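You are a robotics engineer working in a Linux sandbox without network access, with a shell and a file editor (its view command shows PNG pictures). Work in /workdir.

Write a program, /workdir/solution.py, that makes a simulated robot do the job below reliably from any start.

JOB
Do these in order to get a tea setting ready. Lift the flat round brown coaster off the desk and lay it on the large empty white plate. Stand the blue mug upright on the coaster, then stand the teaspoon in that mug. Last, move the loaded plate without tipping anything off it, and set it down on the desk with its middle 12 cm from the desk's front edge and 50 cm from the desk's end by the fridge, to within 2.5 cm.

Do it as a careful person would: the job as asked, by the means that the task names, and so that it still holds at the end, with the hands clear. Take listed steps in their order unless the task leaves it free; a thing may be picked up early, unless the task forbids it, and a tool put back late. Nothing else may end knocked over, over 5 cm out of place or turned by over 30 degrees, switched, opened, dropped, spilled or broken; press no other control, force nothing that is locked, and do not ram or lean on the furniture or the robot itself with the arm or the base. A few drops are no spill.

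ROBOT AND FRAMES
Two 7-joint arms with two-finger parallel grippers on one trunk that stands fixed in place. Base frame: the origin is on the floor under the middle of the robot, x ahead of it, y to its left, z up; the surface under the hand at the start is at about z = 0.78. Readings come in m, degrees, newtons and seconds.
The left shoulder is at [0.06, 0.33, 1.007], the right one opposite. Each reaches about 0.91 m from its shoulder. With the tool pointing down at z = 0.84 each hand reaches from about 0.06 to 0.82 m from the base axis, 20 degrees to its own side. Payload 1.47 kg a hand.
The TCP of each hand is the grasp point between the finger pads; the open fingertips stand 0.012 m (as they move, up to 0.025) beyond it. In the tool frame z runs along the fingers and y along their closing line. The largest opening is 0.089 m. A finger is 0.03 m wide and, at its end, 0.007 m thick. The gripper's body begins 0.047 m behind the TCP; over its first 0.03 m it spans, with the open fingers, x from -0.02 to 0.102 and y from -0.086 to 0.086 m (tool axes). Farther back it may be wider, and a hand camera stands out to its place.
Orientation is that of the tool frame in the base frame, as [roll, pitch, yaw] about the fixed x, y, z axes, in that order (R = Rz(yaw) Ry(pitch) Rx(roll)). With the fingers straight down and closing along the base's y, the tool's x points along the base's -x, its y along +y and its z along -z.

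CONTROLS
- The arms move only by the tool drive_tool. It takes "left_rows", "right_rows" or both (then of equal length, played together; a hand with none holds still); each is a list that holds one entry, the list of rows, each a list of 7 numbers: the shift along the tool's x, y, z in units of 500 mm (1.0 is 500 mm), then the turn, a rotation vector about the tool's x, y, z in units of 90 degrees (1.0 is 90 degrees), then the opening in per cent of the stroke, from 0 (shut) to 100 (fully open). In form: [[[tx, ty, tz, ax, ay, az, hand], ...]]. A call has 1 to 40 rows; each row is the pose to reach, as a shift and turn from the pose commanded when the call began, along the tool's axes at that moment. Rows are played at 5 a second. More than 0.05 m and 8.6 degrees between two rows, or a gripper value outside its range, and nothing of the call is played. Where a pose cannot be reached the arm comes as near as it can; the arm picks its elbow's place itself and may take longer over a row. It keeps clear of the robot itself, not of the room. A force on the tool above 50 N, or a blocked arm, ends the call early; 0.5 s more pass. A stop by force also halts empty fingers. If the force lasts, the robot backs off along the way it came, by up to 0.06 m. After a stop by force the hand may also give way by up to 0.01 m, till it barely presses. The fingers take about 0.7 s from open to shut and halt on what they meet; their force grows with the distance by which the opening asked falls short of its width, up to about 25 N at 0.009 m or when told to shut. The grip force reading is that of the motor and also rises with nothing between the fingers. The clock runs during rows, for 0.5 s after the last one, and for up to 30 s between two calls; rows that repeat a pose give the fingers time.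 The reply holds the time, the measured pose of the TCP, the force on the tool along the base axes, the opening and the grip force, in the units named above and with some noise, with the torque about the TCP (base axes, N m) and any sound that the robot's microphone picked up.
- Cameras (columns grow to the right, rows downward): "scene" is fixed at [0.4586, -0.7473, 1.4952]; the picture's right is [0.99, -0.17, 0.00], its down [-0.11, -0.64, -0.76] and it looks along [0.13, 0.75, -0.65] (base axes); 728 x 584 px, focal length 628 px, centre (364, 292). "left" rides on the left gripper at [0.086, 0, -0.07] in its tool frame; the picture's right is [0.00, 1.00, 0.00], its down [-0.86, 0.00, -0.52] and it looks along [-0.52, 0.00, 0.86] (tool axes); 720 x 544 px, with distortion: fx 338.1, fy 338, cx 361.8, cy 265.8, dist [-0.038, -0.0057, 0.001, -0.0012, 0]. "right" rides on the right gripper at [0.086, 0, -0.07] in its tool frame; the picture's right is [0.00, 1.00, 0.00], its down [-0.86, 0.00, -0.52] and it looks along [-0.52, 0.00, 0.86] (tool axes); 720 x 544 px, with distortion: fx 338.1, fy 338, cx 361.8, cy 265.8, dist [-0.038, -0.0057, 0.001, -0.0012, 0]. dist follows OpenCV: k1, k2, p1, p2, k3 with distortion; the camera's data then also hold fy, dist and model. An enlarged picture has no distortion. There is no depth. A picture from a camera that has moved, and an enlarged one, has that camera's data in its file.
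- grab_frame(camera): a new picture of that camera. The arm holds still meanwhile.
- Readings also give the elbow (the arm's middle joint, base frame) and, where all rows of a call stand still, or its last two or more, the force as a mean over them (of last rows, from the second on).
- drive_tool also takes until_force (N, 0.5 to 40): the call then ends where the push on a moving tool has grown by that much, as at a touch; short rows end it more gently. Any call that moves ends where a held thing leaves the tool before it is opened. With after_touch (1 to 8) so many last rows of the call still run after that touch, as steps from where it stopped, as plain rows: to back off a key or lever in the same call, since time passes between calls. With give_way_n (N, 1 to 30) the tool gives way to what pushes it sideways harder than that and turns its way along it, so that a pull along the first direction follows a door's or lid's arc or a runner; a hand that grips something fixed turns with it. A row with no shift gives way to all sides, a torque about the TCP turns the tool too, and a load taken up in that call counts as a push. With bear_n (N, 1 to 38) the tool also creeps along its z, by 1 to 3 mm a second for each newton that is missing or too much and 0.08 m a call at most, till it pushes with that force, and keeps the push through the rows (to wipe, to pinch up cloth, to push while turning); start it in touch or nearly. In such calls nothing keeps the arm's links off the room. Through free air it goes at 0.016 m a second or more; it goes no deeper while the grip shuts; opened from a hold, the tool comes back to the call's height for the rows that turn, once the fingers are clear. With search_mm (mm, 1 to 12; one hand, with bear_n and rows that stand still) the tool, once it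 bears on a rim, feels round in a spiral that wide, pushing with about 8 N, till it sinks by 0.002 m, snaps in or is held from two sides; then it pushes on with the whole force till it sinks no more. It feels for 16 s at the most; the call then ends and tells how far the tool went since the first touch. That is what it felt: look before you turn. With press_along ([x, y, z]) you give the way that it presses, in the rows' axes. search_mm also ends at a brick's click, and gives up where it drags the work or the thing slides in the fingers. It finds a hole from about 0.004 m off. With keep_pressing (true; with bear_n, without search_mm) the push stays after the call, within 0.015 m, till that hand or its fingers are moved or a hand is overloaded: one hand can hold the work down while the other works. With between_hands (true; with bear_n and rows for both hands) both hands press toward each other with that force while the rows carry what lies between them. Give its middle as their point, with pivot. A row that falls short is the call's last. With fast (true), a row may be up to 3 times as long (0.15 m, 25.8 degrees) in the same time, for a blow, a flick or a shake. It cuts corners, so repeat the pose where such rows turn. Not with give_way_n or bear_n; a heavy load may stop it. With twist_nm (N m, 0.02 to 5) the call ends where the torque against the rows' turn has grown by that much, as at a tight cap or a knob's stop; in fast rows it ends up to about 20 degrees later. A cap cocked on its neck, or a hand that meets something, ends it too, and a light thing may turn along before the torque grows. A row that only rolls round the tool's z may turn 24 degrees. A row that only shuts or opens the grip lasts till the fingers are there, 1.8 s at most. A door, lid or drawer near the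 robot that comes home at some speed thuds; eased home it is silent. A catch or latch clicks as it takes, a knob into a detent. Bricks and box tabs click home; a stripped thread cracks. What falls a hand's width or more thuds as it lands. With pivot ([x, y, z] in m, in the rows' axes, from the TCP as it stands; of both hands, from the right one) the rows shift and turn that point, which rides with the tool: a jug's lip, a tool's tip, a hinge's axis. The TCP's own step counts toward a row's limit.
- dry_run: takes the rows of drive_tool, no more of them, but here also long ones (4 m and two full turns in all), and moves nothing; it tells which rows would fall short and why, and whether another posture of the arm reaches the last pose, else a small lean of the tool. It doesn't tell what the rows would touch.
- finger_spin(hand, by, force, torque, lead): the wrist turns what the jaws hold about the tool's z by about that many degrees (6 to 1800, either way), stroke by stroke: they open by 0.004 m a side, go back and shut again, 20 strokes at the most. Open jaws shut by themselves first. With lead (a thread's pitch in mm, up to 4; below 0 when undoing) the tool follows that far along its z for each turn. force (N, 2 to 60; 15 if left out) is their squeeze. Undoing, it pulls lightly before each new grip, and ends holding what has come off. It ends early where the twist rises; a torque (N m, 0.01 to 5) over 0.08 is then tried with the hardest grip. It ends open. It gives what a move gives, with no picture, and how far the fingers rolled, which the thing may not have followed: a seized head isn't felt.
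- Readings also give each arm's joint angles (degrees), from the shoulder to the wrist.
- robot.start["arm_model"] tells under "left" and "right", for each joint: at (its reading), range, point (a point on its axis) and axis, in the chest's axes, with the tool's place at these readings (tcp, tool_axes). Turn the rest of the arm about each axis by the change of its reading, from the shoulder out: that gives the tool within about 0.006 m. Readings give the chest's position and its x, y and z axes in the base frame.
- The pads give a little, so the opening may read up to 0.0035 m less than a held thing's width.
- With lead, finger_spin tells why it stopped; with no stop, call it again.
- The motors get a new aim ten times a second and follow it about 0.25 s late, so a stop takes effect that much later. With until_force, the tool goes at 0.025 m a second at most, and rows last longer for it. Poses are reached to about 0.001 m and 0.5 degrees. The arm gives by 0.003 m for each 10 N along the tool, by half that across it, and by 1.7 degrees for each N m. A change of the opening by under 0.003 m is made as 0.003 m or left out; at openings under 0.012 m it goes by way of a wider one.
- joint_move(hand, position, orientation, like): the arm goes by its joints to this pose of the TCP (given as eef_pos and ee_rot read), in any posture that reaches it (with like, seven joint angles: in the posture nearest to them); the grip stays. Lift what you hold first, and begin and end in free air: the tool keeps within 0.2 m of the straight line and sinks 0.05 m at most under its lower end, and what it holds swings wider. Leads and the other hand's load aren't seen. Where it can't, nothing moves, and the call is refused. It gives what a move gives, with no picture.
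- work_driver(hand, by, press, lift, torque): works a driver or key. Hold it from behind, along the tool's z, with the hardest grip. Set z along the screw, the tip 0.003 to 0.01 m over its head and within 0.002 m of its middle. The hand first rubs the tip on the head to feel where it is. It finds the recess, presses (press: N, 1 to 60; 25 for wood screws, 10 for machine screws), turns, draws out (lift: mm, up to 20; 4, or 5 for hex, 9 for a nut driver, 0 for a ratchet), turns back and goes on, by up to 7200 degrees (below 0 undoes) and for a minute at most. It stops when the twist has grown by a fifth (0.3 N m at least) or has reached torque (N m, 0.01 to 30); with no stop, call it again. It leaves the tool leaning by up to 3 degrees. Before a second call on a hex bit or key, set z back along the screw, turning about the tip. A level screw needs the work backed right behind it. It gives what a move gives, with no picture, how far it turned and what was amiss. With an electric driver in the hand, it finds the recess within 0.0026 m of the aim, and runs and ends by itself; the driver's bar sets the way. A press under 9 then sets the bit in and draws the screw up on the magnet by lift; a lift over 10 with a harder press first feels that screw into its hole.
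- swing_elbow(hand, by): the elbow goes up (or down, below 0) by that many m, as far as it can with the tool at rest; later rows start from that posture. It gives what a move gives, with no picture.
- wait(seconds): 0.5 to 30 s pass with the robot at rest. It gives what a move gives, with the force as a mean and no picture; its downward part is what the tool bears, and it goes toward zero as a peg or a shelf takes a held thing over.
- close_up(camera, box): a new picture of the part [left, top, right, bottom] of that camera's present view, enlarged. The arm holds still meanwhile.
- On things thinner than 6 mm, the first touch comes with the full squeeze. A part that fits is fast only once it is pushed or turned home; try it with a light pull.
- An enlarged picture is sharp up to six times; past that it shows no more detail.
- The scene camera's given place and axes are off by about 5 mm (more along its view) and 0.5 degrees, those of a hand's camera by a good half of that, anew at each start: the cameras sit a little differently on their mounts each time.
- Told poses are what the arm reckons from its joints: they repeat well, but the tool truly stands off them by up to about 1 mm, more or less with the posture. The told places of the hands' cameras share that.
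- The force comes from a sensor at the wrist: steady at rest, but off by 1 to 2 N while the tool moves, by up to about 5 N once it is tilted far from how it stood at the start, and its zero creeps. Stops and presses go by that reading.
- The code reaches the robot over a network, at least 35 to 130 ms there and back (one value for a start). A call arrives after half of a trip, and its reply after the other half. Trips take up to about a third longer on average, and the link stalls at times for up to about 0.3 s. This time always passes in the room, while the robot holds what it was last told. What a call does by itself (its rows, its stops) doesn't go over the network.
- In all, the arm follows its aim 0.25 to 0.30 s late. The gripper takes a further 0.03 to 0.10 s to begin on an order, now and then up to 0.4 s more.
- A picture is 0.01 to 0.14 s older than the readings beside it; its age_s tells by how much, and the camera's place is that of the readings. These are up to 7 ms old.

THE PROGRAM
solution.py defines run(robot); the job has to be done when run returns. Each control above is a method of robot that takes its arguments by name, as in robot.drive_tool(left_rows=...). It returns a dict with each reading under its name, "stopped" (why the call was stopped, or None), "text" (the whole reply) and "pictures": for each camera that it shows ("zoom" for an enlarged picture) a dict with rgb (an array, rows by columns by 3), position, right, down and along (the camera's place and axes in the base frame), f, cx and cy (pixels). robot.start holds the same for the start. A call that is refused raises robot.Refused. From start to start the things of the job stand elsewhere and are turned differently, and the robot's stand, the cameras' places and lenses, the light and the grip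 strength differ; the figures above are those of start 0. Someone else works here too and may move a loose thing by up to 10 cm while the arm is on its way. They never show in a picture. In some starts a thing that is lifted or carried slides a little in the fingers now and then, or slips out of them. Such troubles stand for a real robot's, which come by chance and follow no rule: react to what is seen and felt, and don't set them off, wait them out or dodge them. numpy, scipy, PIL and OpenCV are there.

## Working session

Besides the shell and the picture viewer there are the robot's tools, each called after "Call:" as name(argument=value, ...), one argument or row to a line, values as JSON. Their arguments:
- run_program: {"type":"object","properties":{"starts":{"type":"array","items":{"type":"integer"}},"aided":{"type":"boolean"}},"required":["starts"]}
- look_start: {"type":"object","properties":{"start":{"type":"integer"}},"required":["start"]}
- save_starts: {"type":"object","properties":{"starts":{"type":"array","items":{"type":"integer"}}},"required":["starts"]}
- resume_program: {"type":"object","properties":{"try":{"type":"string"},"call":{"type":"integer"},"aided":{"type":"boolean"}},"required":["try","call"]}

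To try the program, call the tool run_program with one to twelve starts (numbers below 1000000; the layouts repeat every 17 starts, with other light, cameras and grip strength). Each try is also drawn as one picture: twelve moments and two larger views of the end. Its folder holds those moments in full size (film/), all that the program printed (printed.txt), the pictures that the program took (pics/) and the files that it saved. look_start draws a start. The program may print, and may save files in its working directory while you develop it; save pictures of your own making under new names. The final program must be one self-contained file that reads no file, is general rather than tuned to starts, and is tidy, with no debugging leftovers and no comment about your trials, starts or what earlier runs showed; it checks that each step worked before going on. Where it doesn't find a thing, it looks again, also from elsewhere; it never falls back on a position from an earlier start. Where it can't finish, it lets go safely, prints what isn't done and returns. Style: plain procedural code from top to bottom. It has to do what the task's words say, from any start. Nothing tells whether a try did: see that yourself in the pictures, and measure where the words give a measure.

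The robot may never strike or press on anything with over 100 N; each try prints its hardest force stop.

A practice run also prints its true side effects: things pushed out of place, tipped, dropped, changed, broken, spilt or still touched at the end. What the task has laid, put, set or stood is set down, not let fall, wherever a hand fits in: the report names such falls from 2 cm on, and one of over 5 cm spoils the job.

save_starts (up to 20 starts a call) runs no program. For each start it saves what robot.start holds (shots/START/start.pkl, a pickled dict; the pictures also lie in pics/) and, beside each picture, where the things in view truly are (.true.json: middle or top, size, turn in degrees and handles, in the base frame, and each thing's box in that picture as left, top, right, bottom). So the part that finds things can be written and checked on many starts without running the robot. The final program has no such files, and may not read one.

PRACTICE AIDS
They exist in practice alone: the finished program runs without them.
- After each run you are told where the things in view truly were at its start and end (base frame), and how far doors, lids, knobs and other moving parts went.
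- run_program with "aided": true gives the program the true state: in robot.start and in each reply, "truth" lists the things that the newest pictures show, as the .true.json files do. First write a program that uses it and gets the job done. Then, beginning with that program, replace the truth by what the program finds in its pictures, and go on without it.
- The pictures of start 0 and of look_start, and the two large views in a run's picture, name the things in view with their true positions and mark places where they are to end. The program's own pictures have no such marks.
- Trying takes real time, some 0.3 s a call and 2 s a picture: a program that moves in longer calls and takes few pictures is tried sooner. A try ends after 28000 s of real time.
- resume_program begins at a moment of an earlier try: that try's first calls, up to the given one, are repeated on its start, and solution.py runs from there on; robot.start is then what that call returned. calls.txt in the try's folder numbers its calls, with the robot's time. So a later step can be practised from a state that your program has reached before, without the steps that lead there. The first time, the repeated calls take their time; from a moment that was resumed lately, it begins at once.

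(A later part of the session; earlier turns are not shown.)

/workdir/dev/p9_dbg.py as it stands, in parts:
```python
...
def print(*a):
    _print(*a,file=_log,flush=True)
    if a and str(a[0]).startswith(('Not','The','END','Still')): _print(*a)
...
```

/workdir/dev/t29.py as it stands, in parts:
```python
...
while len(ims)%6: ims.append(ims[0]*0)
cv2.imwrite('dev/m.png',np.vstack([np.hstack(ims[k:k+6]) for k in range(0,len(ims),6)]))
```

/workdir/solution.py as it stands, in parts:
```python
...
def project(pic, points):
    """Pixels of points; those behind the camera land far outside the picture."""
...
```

Call:
run_program(
  starts=[1000,1001,1002,1003,1004,1005,1006,1007,1008,1009,1010,1011],
)

```text
start 1000: the program ran to its end; ended at 260 s after 179 calls; force stops 0; side effects: none; picture: runs/032_start1000/film.png
truly, at the start (base frame, m): coaster middle [0.464, 0.228, 0.783], turned 28.0 degrees; side plate middle [0.571, -0.069, 0.79], turned 174.0 degrees; mug middle [0.929, 0.173, 0.827], turned -3.0 degrees; teaspoon middle [0.441, -0.305, 0.787], turned -108.0 degrees; desk top fridge end top [0.69, 0.21, 0.78], turned -90.0 degrees
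truly, at the end (base frame, m): coaster middle [0.464, 0.127, 0.789], turned 34.0 degrees; side plate middle [0.461, 0.128, 0.79], turned 180.0 degrees; mug middle [0.484, 0.109, 0.839], turned -31.0 degrees; teaspoon middle [0.474, 0.137, 0.862], turned -103.0 degrees; desk top fridge end top [0.69, 0.21, 0.78], turned -90.0 degrees; green rag middle [0.453, 0.509, 0.787], its own corners [[0.346, 0.581, 0.783], [0.349, 0.566, 0.79], [0.526, 0.6, 0.79], [0.525, 0.603, 0.783]], 53% lying open; lid middle [0.73, -0.55, 0.978], turned -82.0 degrees; plum drink bottle middle [0.73, -0.55, 0.881], turned -82.0 degrees
truly, parts that move: chair seat turns from 0 (shut) to 360 (open) degrees: 0 at the start, 0 to 0 on the way, 0 at the end; top desk drawer slides from 0 (shut) to 340 (open) mm: 0 at the start, 0 to 0 on the way, 0 at the end
The tea setting is ready.

start 1001: the program ran to its end; ended at 281 s after 178 calls; force stops 0; side effects: none; picture: runs/032_start1001/film.png
truly, at the start (base frame, m): coaster middle [0.472, 0.152, 0.783], turned 148.0 degrees; side plate middle [0.549, -0.159, 0.79], turned -99.0 degrees; mug middle [0.828, -0.006, 0.827], turned 164.0 degrees; teaspoon middle [0.482, -0.327, 0.787], turned 18.0 degrees; desk top fridge end top [0.69, 0.21, 0.78], turned -90.0 degrees; blue rag middle [0.743, -0.321, 0.804], its own corners [[0.734, -0.284, 0.783], [0.684, -0.386, 0.783], [0.815, -0.365, 0.786], [0.717, -0.213, 0.783]], 31% lying open; lid middle [0.73, -0.55, 0.978], turned -82.0 degrees
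truly, at the end (base frame, m): coaster middle [0.459, 0.117, 0.789], turned 146.0 degrees; side plate middle [0.46, 0.119, 0.79], turned -99.0 degrees; mug middle [0.441, 0.121, 0.84], turned 162.0 degrees; teaspoon middle [0.468, 0.136, 0.863], turned -113.0 degrees; desk top fridge end top [0.69, 0.21, 0.78], turned -90.0 degrees; green rag middle [0.453, 0.509, 0.787], its own corners [[0.347, 0.581, 0.783], [0.349, 0.566, 0.79], [0.526, 0.6, 0.79], [0.525, 0.603, 0.783]], 53% lying open; plum drink bottle middle [0.73, -0.55, 0.881], turned -82.0 degrees
truly, parts that move: chair seat turns from 0 (shut) to 360 (open) degrees: 0 at the start, 0 to 0 on the way, 0 at the end; top desk drawer slides from 0 (shut) to 340 (open) mm: 0 at the start, 0 to 0 on the way, 0 at the end
The tea setting is ready.

start 1002: the program ran to its end; ended at 234 s after 157 calls; force stops 0; side effects: none; picture: runs/032_start1002/film.png
truly, at the start (base frame, m): coaster middle [0.427, 0.333, 0.783], turned -41.0 degrees; side plate middle [0.544, -0.013, 0.79], turned 99.0 degrees; mug middle [0.758, 0.024, 0.827], turned 15.0 degrees; teaspoon middle [0.591, -0.285, 0.787], turned 113.0 degrees; desk top fridge end top [0.69, 0.21, 0.78], turned -90.0 degrees
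truly, at the end (base frame, m): coaster middle [0.457, 0.125, 0.789], turned -42.0 degrees; side plate middle [0.458, 0.121, 0.79], turned 99.0 degrees; mug middle [0.474, 0.131, 0.84], turned 6.0 degrees; teaspoon middle [0.459, 0.151, 0.863], turned -92.0 degrees; desk top fridge end top [0.69, 0.21, 0.78], turned -90.0 degrees; green rag middle [0.453, 0.509, 0.787], its own corners [[0.347, 0.581, 0.783], [0.349, 0.566, 0.79], [0.526, 0.6, 0.79], [0.525, 0.603, 0.783]], 53% lying open; lid middle [0.73, -0.55, 0.978], turned -82.0 degrees; plum drink bottle middle [0.73, -0.55, 0.881], turned -82.0 degrees
truly, parts that move: chair seat turns from 0 (shut) to 360 (open) degrees: 0 at the start, 0 to 0 on the way, 0 at the end; surface cleaner bottle trigger turns from 0 (shut) to 20 (open) degrees: -0 at the start, -0 to -0 on the way, -0 at the end
The tea setting is ready.

start 1003: the program ran to its end; ended at 242 s after 156 calls; force stops 0; side effects: none; picture: runs/032_start1003/film.png
truly, at the start (base frame, m): coaster middle [0.482, 0.204, 0.783], turned -38.0 degrees; side plate middle [0.594, -0.025, 0.79], turned 81.0 degrees; mug middle [0.917, 0.137, 0.827], turned -160.0 degrees; teaspoon middle [0.523, -0.289, 0.787], turned -159.0 degrees; desk top fridge end top [0.69, 0.21, 0.78], turned -90.0 degrees
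truly, at the end (base frame, m): coaster middle [0.462, 0.123, 0.789], turned -37.0 degrees; side plate middle [0.462, 0.124, 0.79], turned 81.0 degrees; mug middle [0.444, 0.129, 0.84], turned 164.0 degrees; teaspoon middle [0.463, 0.144, 0.862], turned -100.0 degrees; desk top fridge end top [0.69, 0.21, 0.78], turned -90.0 degrees; green rag middle [0.453, 0.509, 0.787], its own corners [[0.347, 0.581, 0.783], [0.349, 0.566, 0.79], [0.526, 0.6, 0.79], [0.525, 0.603, 0.783]], 53% lying open; lid middle [0.73, -0.55, 0.978], turned -82.0 degrees; plum drink bottle middle [0.73, -0.55, 0.881], turned -82.0 degrees
truly, parts that move: wide desk drawer slides from 0 (shut) to 340 (open) mm: 0 at the start, 0 to 0 on the way, 0 at the end; chair seat turns from 0 (shut) to 360 (open) degrees: 0 at the start, 0 to 0 on the way, 0 at the end
The tea setting is ready.

start 1004: the program ran to its end; ended at 225 s after 159 calls; force stops 0; side effects: none; picture: runs/032_start1004/film.png
truly, at the start (base frame, m): coaster middle [0.547, 0.369, 0.783], turned -44.0 degrees; side plate middle [0.526, 0.059, 0.79], turned -170.0 degrees; mug middle [0.727, 0.079, 0.827], turned 144.0 degrees; teaspoon middle [0.489, -0.272, 0.787], turned -42.0 degrees; desk top fridge end top [0.69, 0.26, 0.78], turned -90.0 degrees
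truly, at the end (base frame, m): coaster middle [0.454, 0.162, 0.789], turned -43.0 degrees; side plate middle [0.456, 0.165, 0.79], turned -170.0 degrees; mug middle [0.44, 0.17, 0.84], turned 138.0 degrees; teaspoon middle [0.452, 0.179, 0.862], turned -98.0 degrees; desk top fridge end top [0.69, 0.26, 0.78], turned -90.0 degrees; lid middle [0.73, -0.5, 0.978], turned -82.0 degrees; green rag middle [0.453, 0.559, 0.787], its own corners [[0.347, 0.631, 0.783], [0.349, 0.616, 0.79], [0.526, 0.65, 0.79], [0.525, 0.653, 0.783]], 53% lying open; plum drink bottle middle [0.73, -0.5, 0.881], turned -82.0 degrees
truly, parts that move: chair seat turns from 0 (shut) to 360 (open) degrees: 0 at the start, 0 to 0 on the way, 0 at the end
The tea setting is ready.

start 1005: the program ran to its end; ended at 235 s after 160 calls; force stops 0; side effects: none; picture: runs/032_start1005/film.png
truly, at the start (base frame, m): coaster middle [0.464, 0.274, 0.783], turned 6.0 degrees; side plate middle [0.486, 0.008, 0.79], turned 82.0 degrees; mug middle [0.913, 0.317, 0.827], turned 19.0 degrees; teaspoon middle [0.547, -0.304, 0.787], turned 79.0 degrees; desk top fridge end top [0.69, 0.26, 0.78], turned -90.0 degrees
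truly, at the end (base frame, m): coaster middle [0.459, 0.167, 0.789], turned 5.0 degrees; side plate middle [0.46, 0.169, 0.79], turned 82.0 degrees; mug middle [0.476, 0.16, 0.84], turned -24.0 degrees; teaspoon middle [0.462, 0.187, 0.862], turned -101.0 degrees; desk top fridge end top [0.69, 0.26, 0.78], turned -90.0 degrees; lid middle [0.73, -0.5, 0.978], turned -82.0 degrees; green rag middle [0.453, 0.559, 0.787], its own corners [[0.347, 0.631, 0.783], [0.349, 0.616, 0.79], [0.526, 0.65, 0.79], [0.525, 0.653, 0.783]], 53% lying open; plum drink bottle middle [0.73, -0.5, 0.881], turned -82.0 degrees
truly, parts that move: chair seat turns from 0 (shut) to 360 (open) degrees: 0 at the start, 0 to 0 on the way, 0 at the end; top desk drawer slides from 0 (shut) to 340 (open) mm: 0 at the start, 0 to 0 on the way, 0 at the end; surface cleaner bottle trigger turns from 0 (shut) to 20 (open) degrees: -0 at the start, -0 to -0 on the way, -0 at the end
The tea setting is ready.

start 1006: the program ran to its end; ended at 244 s after 158 calls; force stops 0; side effects: none; picture: runs/032_start1006/film.png
truly, at the start (base frame, m): coaster middle [0.495, 0.188, 0.783], turned -58.0 degrees; side plate middle [0.585, -0.082, 0.79], turned -171.0 degrees; mug middle [0.824, 0.156, 0.827], turned -13.0 degrees; teaspoon middle [0.65, -0.508, 0.787], turned -8.0 degrees; desk top fridge end top [0.69, 0.16, 0.78], turned -90.0 degrees; green rag middle [0.453, 0.459, 0.787], its own corners [[0.346, 0.531, 0.783], [0.349, 0.516, 0.79], [0.526, 0.55, 0.79], [0.525, 0.553, 0.783]], 53% lying open
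truly, at the end (base frame, m): coaster middle [0.466, 0.071, 0.789], turned -55.0 degrees; side plate middle [0.465, 0.068, 0.79], turned -166.0 degrees; mug middle [0.477, 0.059, 0.84], turned -24.0 degrees; teaspoon middle [0.466, 0.087, 0.863], turned -99.0 degrees; desk top fridge end top [0.69, 0.16, 0.78], turned -90.0 degrees; green rag middle [0.453, 0.459, 0.787], its own corners [[0.346, 0.531, 0.783], [0.349, 0.516, 0.79], [0.526, 0.55, 0.79], [0.525, 0.553, 0.783]], 53% lying open; lid middle [0.73, -0.6, 0.978], turned -82.0 degrees
truly, parts that move: wide desk drawer slides from 0 (shut) to 340 (open) mm: 0 at the start, 0 to 0 on the way, 0 at the end; chair seat turns from 0 (shut) to 360 (open) degrees: 0 at the start, 0 to 0 on the way, 0 at the end; surface cleaner bottle trigger turns from 0 (shut) to 20 (open) degrees: -0 at the start, -0 to -0 on the way, -0 at the end
The tea setting is ready.

start 1007: the program ran to its end; ended at 299 s after 202 calls; force stops 0; side effects: none; picture: runs/032_start1007/film.png
truly, at the start (base frame, m): coaster middle [0.536, 0.283, 0.783], turned 141.0 degrees; side plate middle [0.428, -0.131, 0.79], turned 86.0 degrees; mug middle [0.722, 0.2, 0.827], turned -134.0 degrees; teaspoon middle [0.485, -0.456, 0.787], turned -88.0 degrees; desk top fridge end top [0.69, 0.21, 0.78], turned -90.0 degrees
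truly, at the end (base frame, m): coaster middle [0.462, 0.12, 0.789], turned 138.0 degrees; side plate middle [0.463, 0.124, 0.79], turned 84.0 degrees; mug middle [0.446, 0.115, 0.84], turned -180.0 degrees; teaspoon middle [0.47, 0.131, 0.861], turned -75.0 degrees; desk top fridge end top [0.69, 0.21, 0.78], turned -90.0 degrees; green rag middle [0.453, 0.509, 0.787], its own corners [[0.347, 0.581, 0.783], [0.349, 0.566, 0.79], [0.526, 0.6, 0.79], [0.525, 0.603, 0.783]], 53% lying open; lid middle [0.73, -0.55, 0.978], turned -82.0 degrees; plum drink bottle middle [0.73, -0.55, 0.881], turned -82.0 degrees
truly, parts that move: chair seat turns from 0 (shut) to 360 (open) degrees: 0 at the start, 0 to 0 on the way, 0 at the end; top desk drawer slides from 0 (shut) to 340 (open) mm: 0 at the start, 0 to 0 on the way, 0 at the end; middle desk drawer slides from 0 (shut) to 340 (open) mm: 0 at the start, 0 to 0 on the way, 0 at the end; wide desk drawer slides from 0 (shut) to 340 (open) mm: 0 at the start, 0 to 0 on the way, 0 at the end
The tea setting is ready.

start 1008: the program ran to its end; ended at 248 s after 158 calls; force stops 0; side effects: none; picture: runs/032_start1008/film.png
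truly, at the start (base frame, m): coaster middle [0.575, 0.21, 0.783], turned 61.0 degrees; side plate middle [0.576, -0.081, 0.79], turned 2.0 degrees; mug middle [0.803, 0.191, 0.827], turned -158.0 degrees; teaspoon middle [0.445, -0.272, 0.787], turned 31.0 degrees; desk top fridge end top [0.69, 0.21, 0.78], turned -90.0 degrees
truly, at the end (base frame, m): coaster middle [0.461, 0.116, 0.789], turned 67.0 degrees; side plate middle [0.46, 0.117, 0.79], turned 7.0 degrees; mug middle [0.445, 0.115, 0.84], turned -177.0 degrees; teaspoon middle [0.468, 0.137, 0.863], turned -95.0 degrees; desk top fridge end top [0.69, 0.21, 0.78], turned -90.0 degrees; green rag middle [0.453, 0.509, 0.787], its own corners [[0.347, 0.581, 0.783], [0.349, 0.566, 0.79], [0.526, 0.6, 0.79], [0.525, 0.603, 0.783]], 53% lying open; plum drink bottle middle [0.73, -0.55, 0.881], turned -82.0 degrees
truly, parts that move: wide desk drawer slides from 0 (shut) to 340 (open) mm: 0 at the start, 0 to 0 on the way, 0 at the end; chair seat turns from 0 (shut) to 360 (open) degrees: 0 at the start, 0 to 0 on the way, 0 at the end; top desk drawer slides from 0 (shut) to 340 (open) mm: 0 at the start, 0 to 0 on the way, 0 at the end; middle desk drawer slides from 0 (shut) to 340 (open) mm: 0 at the start, 0 to 0 on the way, 0 at the end
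The tea setting is ready.

start 1009: the program ran to its end; ended at 232 s after 156 calls; force stops 0; side effects: none; picture: runs/032_start1009/film.png
truly, at the start (base frame, m): coaster middle [0.486, 0.264, 0.783], turned 139.0 degrees; side plate middle [0.608, -0.02, 0.79], turned 6.0 degrees; mug middle [0.79, 0.223, 0.827], turned 42.0 degrees; teaspoon middle [0.597, -0.197, 0.787], turned 165.0 degrees; desk top fridge end top [0.69, 0.26, 0.78], turned -90.0 degrees; green rag middle [0.453, 0.559, 0.787], its own corners [[0.347, 0.631, 0.783], [0.349, 0.616, 0.79], [0.526, 0.65, 0.79], [0.525, 0.653, 0.783]], 53% lying open
truly, at the end (base frame, m): coaster middle [0.462, 0.162, 0.789], turned 145.0 degrees; side plate middle [0.462, 0.165, 0.79], turned 11.0 degrees; mug middle [0.478, 0.169, 0.84], turned 23.0 degrees; teaspoon middle [0.462, 0.184, 0.863], turned -93.0 degrees; desk top fridge end top [0.69, 0.26, 0.78], turned -90.0 degrees; lid middle [0.73, -0.5, 0.978], turned -82.0 degrees; green rag middle [0.453, 0.559, 0.787], its own corners [[0.347, 0.631, 0.783], [0.349, 0.616, 0.79], [0.526, 0.65, 0.79], [0.525, 0.653, 0.783]], 53% lying open; plum drink bottle middle [0.73, -0.5, 0.881], turned -82.0 degrees
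truly, parts that move: wide desk drawer slides from 0 (shut) to 340 (open) mm: 0 at the start, 0 to 0 on the way, 0 at the end; chair seat turns from 0 (shut) to 360 (open) degrees: 0 at the start, 0 to 0 on the way, 0 at the end
The tea setting is ready.

start 1010: the program ran to its end; ended at 274 s after 186 calls; force stops 0; side effects: none; picture: runs/032_start1010/film.png
truly, at the start (base frame, m): coaster middle [0.673, 0.167, 0.783], turned 167.0 degrees; side plate middle [0.795, -0.017, 0.79], turned -179.0 degrees; mug middle [0.934, 0.175, 0.827], turned 90.0 degrees; teaspoon middle [0.492, -0.273, 0.787], turned 41.0 degrees; desk top fridge end top [0.74, 0.26, 0.78], turned -90.0 degrees
truly, at the end (base frame, m): coaster middle [0.515, 0.175, 0.789], turned -168.0 degrees; side plate middle [0.515, 0.174, 0.79], turned -158.0 degrees; mug middle [0.525, 0.187, 0.84], turned 52.0 degrees; teaspoon middle [0.512, 0.192, 0.861], turned -86.0 degrees; desk top fridge end top [0.74, 0.26, 0.78], turned -90.0 degrees; green rag middle [0.503, 0.559, 0.787], its own corners [[0.397, 0.631, 0.783], [0.399, 0.616, 0.79], [0.576, 0.65, 0.79], [0.575, 0.653, 0.783]], 53% lying open
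truly, parts that move: wide desk drawer slides from 0 (shut) to 340 (open) mm: 0 at the start, 0 to 0 on the way, 0 at the end; chair seat turns from 0 (shut) to 360 (open) degrees: 0 at the start, 0 to 0 on the way, 0 at the end; top desk drawer slides from 0 (shut) to 340 (open) mm: 0 at the start, 0 to 0 on the way, 0 at the end; middle desk drawer slides from 0 (shut) to 340 (open) mm: 0 at the start, 0 to 0 on the way, 0 at the end
The tea setting is ready.

start 1011: the program ran to its end; ended at 327 s after 238 calls; force stops 0; side effects: none; picture: runs/032_start1011/film.png
truly, at the start (base frame, m): coaster middle [0.463, 0.182, 0.783], turned -155.0 degrees; side plate middle [0.622, -0.034, 0.79], turned -95.0 degrees; mug middle [0.929, 0.256, 0.827], turned -152.0 degrees; teaspoon middle [0.437, -0.323, 0.787], turned -170.0 degrees; desk top fridge end top [0.69, 0.21, 0.78], turned -90.0 degrees; green rag middle [0.453, 0.509, 0.787], its own corners [[0.347, 0.581, 0.783], [0.349, 0.566, 0.79], [0.526, 0.6, 0.79], [0.525, 0.603, 0.783]], 53% lying open; wide desk drawer middle [0.552, 0.224, 0.67], slid to 0.0 (shut 0.0, open 0.34)
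truly, at the end (base frame, m): coaster middle [0.462, 0.12, 0.789], turned -154.0 degrees; side plate middle [0.463, 0.119, 0.79], turned -95.0 degrees; mug middle [0.446, 0.117, 0.84], turned -151.0 degrees; teaspoon middle [0.463, 0.142, 0.86], turned -126.0 degrees; desk top fridge end top [0.69, 0.21, 0.78], turned -90.0 degrees; green rag middle [0.453, 0.509, 0.787], its own corners [[0.347, 0.581, 0.783], [0.349, 0.566, 0.79], [0.526, 0.6, 0.79], [0.525, 0.603, 0.783]], 53% lying open; lid middle [0.73, -0.55, 0.978], turned -82.0 degrees; plum drink bottle middle [0.73, -0.55, 0.881], turned -82.0 degrees
truly, parts that move: wide desk drawer slides from 0 (shut) to 340 (open) mm: 0 at the start, 0 to 0 on the way, 0 at the end; chair seat turns from 0 (shut) to 360 (open) degrees: 0 at the start, 0 to 0 on the way, 0 at the end; top desk drawer slides from 0 (shut) to 340 (open) mm: 0 at the start, 0 to 0 on the way, 0 at the end
The tea setting is ready.
```

View /workdir/runs/032_start1011/film.png

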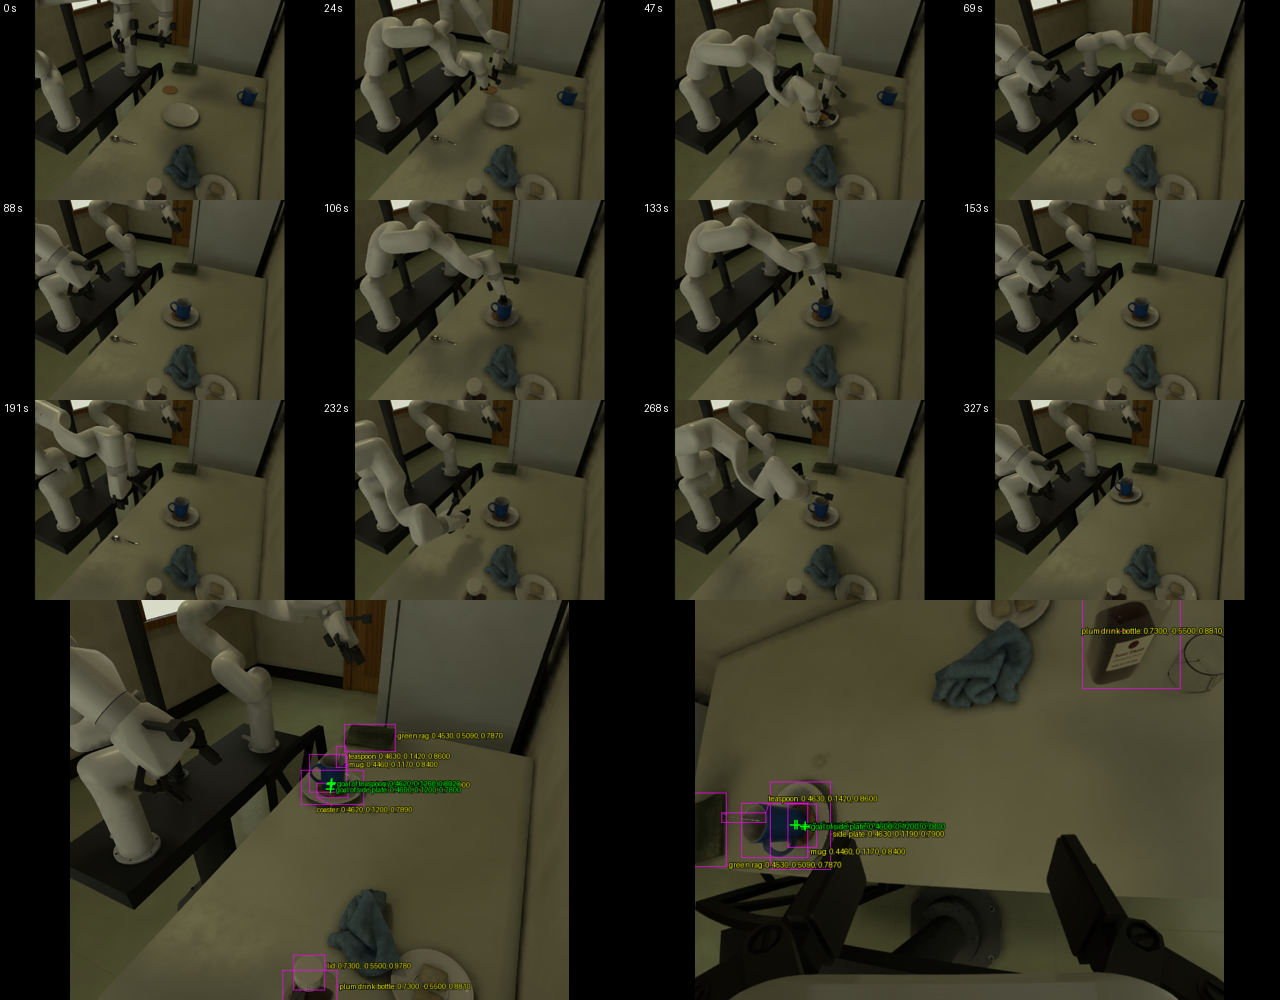

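```bash
cd /workdir; head -12 runs/032_start1011/calls.txt | cut -c1-200; ls runs/032_start1011/film; for s in 1000 1001 1002 1003 1004 1005 1006 1007 1008 1009 1010 1011; do echo "$s: $(grep -n -i 'left the tool\|thud\|refus\|block' runs/032_start$s/calls.txt | cut -c1-140 | tr '\n' '|')"; done
```

```text
1 3.7 s joint_move
2 4.7 s drive_tool
3 4.8 s grab_frame
4 8.2 s joint_move
5 9.7 s joint_move
6 10.7 s drive_tool
7 10.7 s grab_frame
8 10.8 s grab_frame
9 10.9 s grab_frame
10 13.9 s joint_move
11 16.7 s joint_move
12 19.3 s drive_tool
00_0s.png
01_24s.png
02_47s.png
03_69s.png
04_88s.png
05_106s.png
06_133s.png
07_153s.png
08_191s.png
09_232s.png
10_268s.png
11_327s.png
1000: 
1001: 
1002: 
1003: 
1004: 
1005: 
1006: 
1007: 
1008: 
1009: 
1010: 
1011: 
```

```bash
cd /workdir; ls runs/032_start1011/pics | head -8; python3 - <<'E'
import glob,json,os,numpy as np,cv2,sys
sys.path.insert(0,'/workdir')
from solution import project
goal={1004:(.46,.17),1005:(.46,.17),1009:(.46,.17),1006:(.46,.07),1010:(.51,.17)}
tiles=[]
for s in range(1000,1012):
    d='runs/032_start%d'%s; js=sorted(f for f in glob.glob(d+'/pics/*.json') if 'true' not in f)
    sc=[f for f in js if 'scene' in f]; 
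    # one letter string per stretch between surveys
    out=[]; cur=[]
    for f in js[3:]:
        n=os.path.basename(f); c=json.load(open(f))
        if 'scene' in n: out.append('%s:%s'%(n[:3],''.join(cur[:-2]))); cur=[]
        else: 
            z=c['position'][2]-0.78; k=n[4]; cur.append(k.upper() if z>0.3 else k)
    print(s,' '.join(out))
    f=sc[-1]; c={k:np.array(v) if isinstance(v,list) else v for k,v in json.load(open(f)).items()}
    im=cv2.imread(sorted(glob.glob(d+'/film/*.png'))[-1]); k=im.shape[1]/728
    u,v=(project(c,[*goal.get(s,(.46,.12)),0.84])*k).astype(int); r=int(70*k)
    t=cv2.resize(im[v-r:v+r,u-r:u+r],(260,260),interpolation=cv2.INTER_CUBIC); t=np.clip(t*(150/np.percentile(t,80)),0,255).astype(np.uint8)
    cv2.putText(t,str(s),(4,18),0,0.6,(0,255,255),2); tiles.append(t)
cv2.imwrite('dev/m.png',np.vstack([np.hstack(tiles[i:i+4]) for i in(0,4,8)]))
E
```

```text
000_left.json
000_left.png
000_right.json
000_right.png
000_scene.json
000_scene.png
003_left.json
003_left.png
1000 010:L 047:lrlrlrlrlr 079:LlllRRlRlR 111:RRRRrr 148:RRrrLL 194:RRRRlrlrlr
1001 010:L 034:lrlrlr 070:lrlrlrlrlr 102:RrrrLLrLrL 148:RRRRrrLL 195:RRRRlrlrlr
1002 010:L 047:lrlrlrlrlr 079:LlllRRlRlR 124:RRRRrrLL 171:RRRRlrlrlr
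1003 010:L 045:lrlrlrlrlr 077:LlllRRlRlR 123:RRRRrrLL 170:RRRRlrlrlr
1004 010:L 047:lrlrlrlrlr 079:LlllRRlRlR 127:LLLLrrLL 174:LLLLlrlrlr
1005 010:L 050:lrlrlrlrlrlr 082:LlllRRlRlR 127:RRRRrrLL 174:RRRRlrlrlr
1006 010:L 047:lrlrlrlrlr 079:LlllRRlRlR 126:RRRRrrLL 173:RRRRlrlrlr
1007 010:L 045:lrlrlrlrlr 077:LlllRRlRlR 111:RRRRrrL 136:RRrr 172:RRrrLL 218:RRRRlrlrlr
1008 010:L 047:lrlrlrlrlr 079:LlllRRlRlR 126:RRRRrrLL 173:RRRRlrlrlr
1009 010:L 045:lrlrlrlrlr 077:LlllRRlRlR 122:RRRRrrLL 169:RRRRlrlrlr
1010 010:L 046:lrlrlrlrlr 073:LlllRR 111:LlllRRlRlRlRlR 156:RRRRrrLL 203:RRRRlrlrlr
1011 010:L 048:lrlrlrlrlrlr 080:LlllRRlRlR 109:RRRrrrL 145:RRRrrrLLrLrL 176:RRRRrr 212:RRrrLL 257:RRRRlrlrlr
```

View /workdir/dev/m.png

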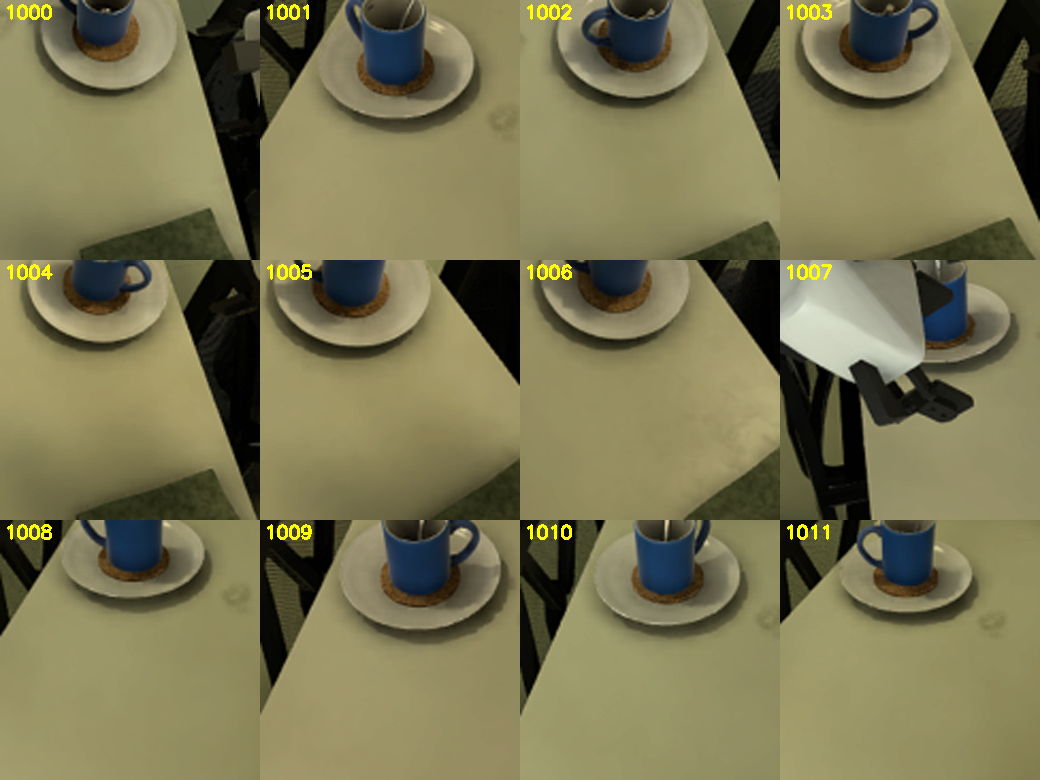

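Call:
run_program(
  starts=[1012,1013,1014,1015,1016,2017,2118,2219,2320,2421,2522,2623],
)

```text
start 1012: the program ran to its end; ended at 242 s after 170 calls; force stops 0; side effects: none; picture: runs/033_start1012/film.png
truly, at the start (base frame, m): coaster middle [0.635, 0.304, 0.783], turned -149.0 degrees; side plate middle [0.536, -0.048, 0.79], turned 1.0 degrees; mug middle [0.744, 0.145, 0.827], turned 88.0 degrees; teaspoon middle [0.398, -0.308, 0.787], turned -127.0 degrees; desk top fridge end top [0.69, 0.21, 0.78], turned -90.0 degrees
truly, at the end (base frame, m): coaster middle [0.457, 0.125, 0.789], turned -149.0 degrees; side plate middle [0.456, 0.127, 0.79], turned 0.0 degrees; mug middle [0.461, 0.129, 0.84], turned 42.0 degrees; teaspoon middle [0.453, 0.136, 0.861], turned -102.0 degrees; desk top fridge end top [0.69, 0.21, 0.78], turned -90.0 degrees; green rag middle [0.453, 0.509, 0.787], its own corners [[0.347, 0.581, 0.783], [0.349, 0.566, 0.79], [0.526, 0.6, 0.79], [0.525, 0.603, 0.783]], 53% lying open; plum drink bottle middle [0.73, -0.55, 0.881], turned -82.0 degrees
truly, parts that move: chair seat turns from 0 (shut) to 360 (open) degrees: 0 at the start, 0 to 0 on the way, 0 at the end
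The tea setting is ready.

start 1013: the program ran to its end; ended at 234 s after 160 calls; force stops 0; side effects: none; picture: runs/033_start1013/film.png
truly, at the start (base frame, m): coaster middle [0.448, 0.234, 0.783], turned -124.0 degrees; side plate middle [0.519, -0.07, 0.79], turned -5.0 degrees; mug middle [0.829, 0.07, 0.827], turned -122.0 degrees; teaspoon middle [0.504, -0.436, 0.787], turned 25.0 degrees; desk top fridge end top [0.69, 0.21, 0.78], turned -90.0 degrees
truly, at the end (base frame, m): coaster middle [0.455, 0.117, 0.789], turned -124.0 degrees; side plate middle [0.457, 0.116, 0.79], turned -5.0 degrees; mug middle [0.443, 0.11, 0.84], turned -141.0 degrees; teaspoon middle [0.459, 0.143, 0.863], turned -100.0 degrees; desk top fridge end top [0.69, 0.21, 0.78], turned -90.0 degrees; green rag middle [0.453, 0.509, 0.787], its own corners [[0.347, 0.581, 0.783], [0.349, 0.566, 0.79], [0.526, 0.6, 0.79], [0.525, 0.603, 0.783]], 53% lying open; lid middle [0.73, -0.55, 0.978], turned -82.0 degrees; plum drink bottle middle [0.73, -0.55, 0.881], turned -82.0 degrees
truly, parts that move: wide desk drawer slides from 0 (shut) to 340 (open) mm: 0 at the start, 0 to 0 on the way, 0 at the end; chair seat turns from 0 (shut) to 360 (open) degrees: 0 at the start, 0 to 0 on the way, 0 at the end; top desk drawer slides from 0 (shut) to 340 (open) mm: 0 at the start, 0 to 0 on the way, 0 at the end
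The tea setting is ready.

start 1014: the program ran to its end; ended at 244 s after 159 calls; force stops 0; side effects: none; picture: runs/033_start1014/film.png
truly, at the start (base frame, m): coaster middle [0.44, 0.109, 0.783], turned 8.0 degrees; side plate middle [0.676, 0.11, 0.79], turned 95.0 degrees; mug middle [0.642, 0.345, 0.827], turned -128.0 degrees; teaspoon middle [0.548, -0.374, 0.787], turned -175.0 degrees; desk top fridge end top [0.69, 0.21, 0.78], turned -90.0 degrees
truly, at the end (base frame, m): coaster middle [0.456, 0.13, 0.789], turned 9.0 degrees; side plate middle [0.458, 0.122, 0.79], turned 95.0 degrees; mug middle [0.438, 0.129, 0.84], turned -153.0 degrees; teaspoon middle [0.454, 0.158, 0.863], turned -94.0 degrees; desk top fridge end top [0.69, 0.21, 0.78], turned -90.0 degrees; green rag middle [0.453, 0.509, 0.787], its own corners [[0.347, 0.581, 0.783], [0.349, 0.566, 0.79], [0.526, 0.6, 0.79], [0.525, 0.603, 0.783]], 53% lying open; lid middle [0.73, -0.55, 0.978], turned -82.0 degrees; plum drink bottle middle [0.73, -0.55, 0.881], turned -82.0 degrees
truly, parts that move: chair seat turns from 0 (shut) to 360 (open) degrees: 0 at the start, 0 to 0 on the way, 0 at the end; surface cleaner bottle trigger turns from 0 (shut) to 20 (open) degrees: -0 at the start, -0 to -0 on the way, -0 at the end
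The tea setting is ready.

start 1015: the program ran to its end; ended at 233 s after 157 calls; force stops 0; side effects: none; picture: runs/033_start1015/film.png
truly, at the start (base frame, m): coaster middle [0.431, 0.072, 0.783], turned -150.0 degrees; side plate middle [0.736, -0.041, 0.79], turned 82.0 degrees; mug middle [0.665, 0.273, 0.827], turned -1.0 degrees; teaspoon middle [0.414, -0.153, 0.787], turned -134.0 degrees; desk top fridge end top [0.69, 0.26, 0.78], turned -90.0 degrees
truly, at the end (base frame, m): coaster middle [0.459, 0.17, 0.789], turned -126.0 degrees; side plate middle [0.456, 0.17, 0.79], turned 106.0 degrees; mug middle [0.487, 0.168, 0.839], turned -3.0 degrees; teaspoon middle [0.467, 0.188, 0.862], turned -81.0 degrees; desk top fridge end top [0.69, 0.26, 0.78], turned -90.0 degrees; lid middle [0.73, -0.5, 0.978], turned -82.0 degrees; green rag middle [0.453, 0.559, 0.787], its own corners [[0.347, 0.631, 0.783], [0.349, 0.616, 0.79], [0.526, 0.65, 0.79], [0.525, 0.653, 0.783]], 53% lying open; plum drink bottle middle [0.73, -0.5, 0.881], turned -82.0 degrees
truly, parts that move: chair seat turns from 0 (shut) to 360 (open) degrees: 0 at the start, 0 to 0 on the way, 0 at the end
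The tea setting is ready.

start 1016: the program ran to its end; ended at 240 s after 159 calls; force stops 0; side effects: none; picture: runs/033_start1016/film.png
truly, at the start (base frame, m): coaster middle [0.423, 0.014, 0.783], turned -85.0 degrees; side plate middle [0.706, -0.049, 0.79], turned 10.0 degrees; mug middle [0.594, 0.198, 0.827], turned 5.0 degrees; teaspoon middle [0.487, -0.458, 0.787], turned 78.0 degrees; desk top fridge end top [0.69, 0.21, 0.78], turned -90.0 degrees
truly, at the end (base frame, m): coaster middle [0.462, 0.114, 0.789], turned -57.0 degrees; side plate middle [0.458, 0.117, 0.79], turned 35.0 degrees; mug middle [0.477, 0.121, 0.84], turned 18.0 degrees; teaspoon middle [0.459, 0.136, 0.862], turned -78.0 degrees; desk top fridge end top [0.69, 0.21, 0.78], turned -90.0 degrees; green rag middle [0.453, 0.509, 0.787], its own corners [[0.347, 0.581, 0.783], [0.349, 0.566, 0.79], [0.526, 0.6, 0.79], [0.525, 0.603, 0.783]], 53% lying open; lid middle [0.73, -0.55, 0.978], turned -82.0 degrees; plum drink bottle middle [0.73, -0.55, 0.881], turned -82.0 degrees
truly, parts that move: wide desk drawer slides from 0 (shut) to 340 (open) mm: 0 at the start, 0 to 0 on the way, 0 at the end; top desk drawer slides from 0 (shut) to 340 (open) mm: 0 at the start, 0 to 0 on the way, 0 at the end; chair seat turns from 0 (shut) to 360 (open) degrees: 0 at the start, 0 to 0 on the way, 0 at the end
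The tea setting is ready.

start 2017: the program ran to its end; ended at 351 s after 229 calls; force stops 0; side effects: none; picture: runs/033_start2017/film.png
truly, at the start (base frame, m): coaster middle [0.44, 0.109, 0.783], turned 8.0 degrees; side plate middle [0.676, 0.11, 0.79], turned 95.0 degrees; mug middle [0.642, 0.345, 0.827], turned -128.0 degrees; teaspoon middle [0.548, -0.374, 0.787], turned -175.0 degrees; desk top fridge end top [0.69, 0.21, 0.78], turned -90.0 degrees
truly, at the end (base frame, m): coaster middle [0.461, 0.119, 0.789], turned 12.0 degrees; side plate middle [0.46, 0.119, 0.79], turned 98.0 degrees; mug middle [0.446, 0.108, 0.84], turned -145.0 degrees; teaspoon middle [0.462, 0.137, 0.861], turned -94.0 degrees; desk top fridge end top [0.69, 0.21, 0.78], turned -90.0 degrees; green rag middle [0.453, 0.509, 0.787], its own corners [[0.347, 0.581, 0.783], [0.349, 0.566, 0.79], [0.526, 0.6, 0.79], [0.525, 0.603, 0.783]], 53% lying open; plum drink bottle middle [0.73, -0.55, 0.881], turned -82.0 degrees
truly, parts that move: wide desk drawer slides from 0 (shut) to 340 (open) mm: 0 at the start, 0 to 0 on the way, 0 at the end; chair seat turns from 0 (shut) to 360 (open) degrees: 0 at the start, 0 to 0 on the way, 0 at the end; top desk drawer slides from 0 (shut) to 340 (open) mm: 0 at the start, 0 to 0 on the way, 0 at the end
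The tea setting is ready.

start 2118: the program ran to its end; ended at 246 s after 163 calls; force stops 0; side effects: none; picture: runs/033_start2118/film.png
truly, at the start (base frame, m): coaster middle [0.448, 0.234, 0.783], turned -124.0 degrees; side plate middle [0.519, -0.07, 0.79], turned -5.0 degrees; mug middle [0.829, 0.07, 0.827], turned -122.0 degrees; teaspoon middle [0.504, -0.436, 0.787], turned 25.0 degrees; desk top fridge end top [0.69, 0.21, 0.78], turned -90.0 degrees
truly, at the end (base frame, m): coaster middle [0.461, 0.115, 0.789], turned -122.0 degrees; side plate middle [0.462, 0.116, 0.79], turned -4.0 degrees; mug middle [0.447, 0.104, 0.84], turned -143.0 degrees; teaspoon middle [0.463, 0.137, 0.863], turned -96.0 degrees; desk top fridge end top [0.69, 0.21, 0.78], turned -90.0 degrees; green rag middle [0.453, 0.509, 0.787], its own corners [[0.347, 0.581, 0.783], [0.349, 0.566, 0.79], [0.526, 0.6, 0.79], [0.525, 0.603, 0.783]], 53% lying open; lid middle [0.73, -0.55, 0.978], turned -82.0 degrees; plum drink bottle middle [0.73, -0.55, 0.881], turned -82.0 degrees
truly, parts that move: chair seat turns from 0 (shut) to 360 (open) degrees: 0 at the start, 0 to 0 on the way, 0 at the end
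The tea setting is ready.

start 2219: the program ran to its end; ended at 232 s after 158 calls; force stops 0; side effects: none; picture: runs/033_start2219/film.png
truly, at the start (base frame, m): coaster middle [0.635, 0.304, 0.783], turned -149.0 degrees; side plate middle [0.536, -0.048, 0.79], turned 1.0 degrees; mug middle [0.744, 0.145, 0.827], turned 88.0 degrees; teaspoon middle [0.398, -0.308, 0.787], turned -127.0 degrees; desk top fridge end top [0.69, 0.21, 0.78], turned -90.0 degrees; green rag middle [0.453, 0.509, 0.787], its own corners [[0.347, 0.581, 0.783], [0.349, 0.566, 0.79], [0.526, 0.6, 0.79], [0.525, 0.603, 0.783]], 53% lying open
truly, at the end (base frame, m): coaster middle [0.46, 0.125, 0.789], turned -149.0 degrees; side plate middle [0.461, 0.122, 0.79], turned 0.0 degrees; mug middle [0.476, 0.137, 0.84], turned 31.0 degrees; teaspoon middle [0.46, 0.147, 0.862], turned -103.0 degrees; desk top fridge end top [0.69, 0.21, 0.78], turned -90.0 degrees; green rag middle [0.453, 0.509, 0.787], its own corners [[0.347, 0.581, 0.783], [0.349, 0.566, 0.79], [0.526, 0.6, 0.79], [0.525, 0.603, 0.783]], 53% lying open; plum drink bottle middle [0.73, -0.55, 0.881], turned -82.0 degrees
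truly, parts that move: chair seat turns from 0 (shut) to 360 (open) degrees: 0 at the start, 0 to 0 on the way, 0 at the end
The tea setting is ready.

start 2320: the program ran to its end; ended at 242 s after 157 calls; force stops 0; side effects: none; picture: runs/033_start2320/film.png
truly, at the start (base frame, m): coaster middle [0.463, 0.182, 0.783], turned -155.0 degrees; side plate middle [0.622, -0.034, 0.79], turned -95.0 degrees; mug middle [0.929, 0.256, 0.827], turned -152.0 degrees; teaspoon middle [0.437, -0.323, 0.787], turned -170.0 degrees; desk top fridge end top [0.69, 0.21, 0.78], turned -90.0 degrees
truly, at the end (base frame, m): coaster middle [0.458, 0.119, 0.789], turned -154.0 degrees; side plate middle [0.459, 0.117, 0.79], turned -95.0 degrees; mug middle [0.438, 0.121, 0.84], turned 175.0 degrees; teaspoon middle [0.462, 0.14, 0.862], turned -103.0 degrees; desk top fridge end top [0.69, 0.21, 0.78], turned -90.0 degrees; green rag middle [0.453, 0.509, 0.787], its own corners [[0.346, 0.581, 0.783], [0.349, 0.566, 0.79], [0.526, 0.6, 0.79], [0.525, 0.603, 0.783]], 53% lying open; plum drink bottle middle [0.73, -0.55, 0.881], turned -82.0 degrees
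truly, parts that move: chair seat turns from 0 (shut) to 360 (open) degrees: 0 at the start, 0 to 0 on the way, 0 at the end; top desk drawer slides from 0 (shut) to 340 (open) mm: 0 at the start, 0 to 0 on the way, 0 at the end
The tea setting is ready.

start 2421: the program ran to its end; ended at 169 s after 94 calls; force stops 0; side effects: coaster was dragged, not carried; picture: runs/033_start2421/film.png
truly, at the start (base frame, m): coaster middle [0.673, 0.167, 0.783], turned 167.0 degrees; side plate middle [0.795, -0.017, 0.79], turned -179.0 degrees; mug middle [0.934, 0.175, 0.827], turned 90.0 degrees; teaspoon middle [0.492, -0.273, 0.787], turned 41.0 degrees; desk top fridge end top [0.74, 0.26, 0.78], turned -90.0 degrees
truly, at the end (base frame, m): coaster middle [0.705, 0.247, 0.783], turned 168.0 degrees; side plate middle [0.795, -0.017, 0.79], turned -179.0 degrees; mug middle [0.934, 0.175, 0.827], turned 90.0 degrees; teaspoon middle [0.492, -0.273, 0.787], turned 41.0 degrees; desk top fridge end top [0.74, 0.26, 0.78], turned -90.0 degrees; green rag middle [0.503, 0.559, 0.787], its own corners [[0.396, 0.631, 0.783], [0.399, 0.616, 0.79], [0.576, 0.65, 0.79], [0.575, 0.653, 0.783]], 53% lying open
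truly, parts that move: wide desk drawer slides from 0 (shut) to 340 (open) mm: 0 at the start, 0 to 0 on the way, 0 at the end; chair seat turns from 0 (shut) to 360 (open) degrees: 0 at the start, 0 to 0 on the way, 0 at the end
Not done: coaster on the plate, mug on the coaster, teaspoon in the mug, plate at its place, setting whole at the end (the coaster would not go onto the plate).

start 2522: the program ran to its end; ended at 230 s after 156 calls; force stops 0; side effects: none; picture: runs/033_start2522/film.png
truly, at the start (base frame, m): coaster middle [0.486, 0.264, 0.783], turned 139.0 degrees; side plate middle [0.608, -0.02, 0.79], turned 6.0 degrees; mug middle [0.79, 0.223, 0.827], turned 42.0 degrees; teaspoon middle [0.597, -0.197, 0.787], turned 165.0 degrees; desk top fridge end top [0.69, 0.26, 0.78], turned -90.0 degrees
truly, at the end (base frame, m): coaster middle [0.454, 0.172, 0.789], turned 153.0 degrees; side plate middle [0.457, 0.171, 0.79], turned 21.0 degrees; mug middle [0.469, 0.184, 0.84], turned 35.0 degrees; teaspoon middle [0.454, 0.196, 0.863], turned -84.0 degrees; desk top fridge end top [0.69, 0.26, 0.78], turned -90.0 degrees; lid middle [0.73, -0.5, 0.978], turned -82.0 degrees; green rag middle [0.453, 0.559, 0.787], its own corners [[0.346, 0.631, 0.783], [0.349, 0.616, 0.79], [0.526, 0.65, 0.79], [0.525, 0.653, 0.783]], 53% lying open; plum drink bottle middle [0.73, -0.5, 0.881], turned -82.0 degrees
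truly, parts that move: chair seat turns from 0 (shut) to 360 (open) degrees: 0 at the start, 0 to 0 on the way, 0 at the end; top desk drawer slides from 0 (shut) to 340 (open) mm: 0 at the start, 0 to 0 on the way, 0 at the end; surface cleaner bottle trigger turns from 0 (shut) to 20 (open) degrees: -0 at the start, -0 to -0 on the way, -0 at the end
The tea setting is ready.

start 2623: the program ran to its end; ended at 239 s after 158 calls; force stops 0; side effects: none; picture: runs/033_start2623/film.png
truly, at the start (base frame, m): coaster middle [0.575, 0.21, 0.783], turned 61.0 degrees; side plate middle [0.576, -0.081, 0.79], turned 2.0 degrees; mug middle [0.803, 0.191, 0.827], turned -158.0 degrees; teaspoon middle [0.445, -0.272, 0.787], turned 31.0 degrees; desk top fridge end top [0.69, 0.21, 0.78], turned -90.0 degrees
truly, at the end (base frame, m): coaster middle [0.463, 0.12, 0.789], turned 61.0 degrees; side plate middle [0.462, 0.122, 0.79], turned 2.0 degrees; mug middle [0.446, 0.123, 0.84], turned 169.0 degrees; teaspoon middle [0.47, 0.138, 0.862], turned -103.0 degrees; desk top fridge end top [0.69, 0.21, 0.78], turned -90.0 degrees; green rag middle [0.453, 0.509, 0.787], its own corners [[0.347, 0.581, 0.783], [0.349, 0.566, 0.79], [0.526, 0.6, 0.79], [0.525, 0.603, 0.783]], 53% lying open; lid middle [0.73, -0.55, 0.978], turned -82.0 degrees; plum drink bottle middle [0.73, -0.55, 0.881], turned -82.0 degrees
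truly, parts that move: chair seat turns from 0 (shut) to 360 (open) degrees: 0 at the start, 0 to 0 on the way, 0 at the end; top desk drawer slides from 0 (shut) to 340 (open) mm: 0 at the start, 0 to 0 on the way, 0 at the end; middle desk drawer slides from 0 (shut) to 340 (open) mm: 0 at the start, 0 to 0 on the way, 0 at the end
The tea setting is ready.
```

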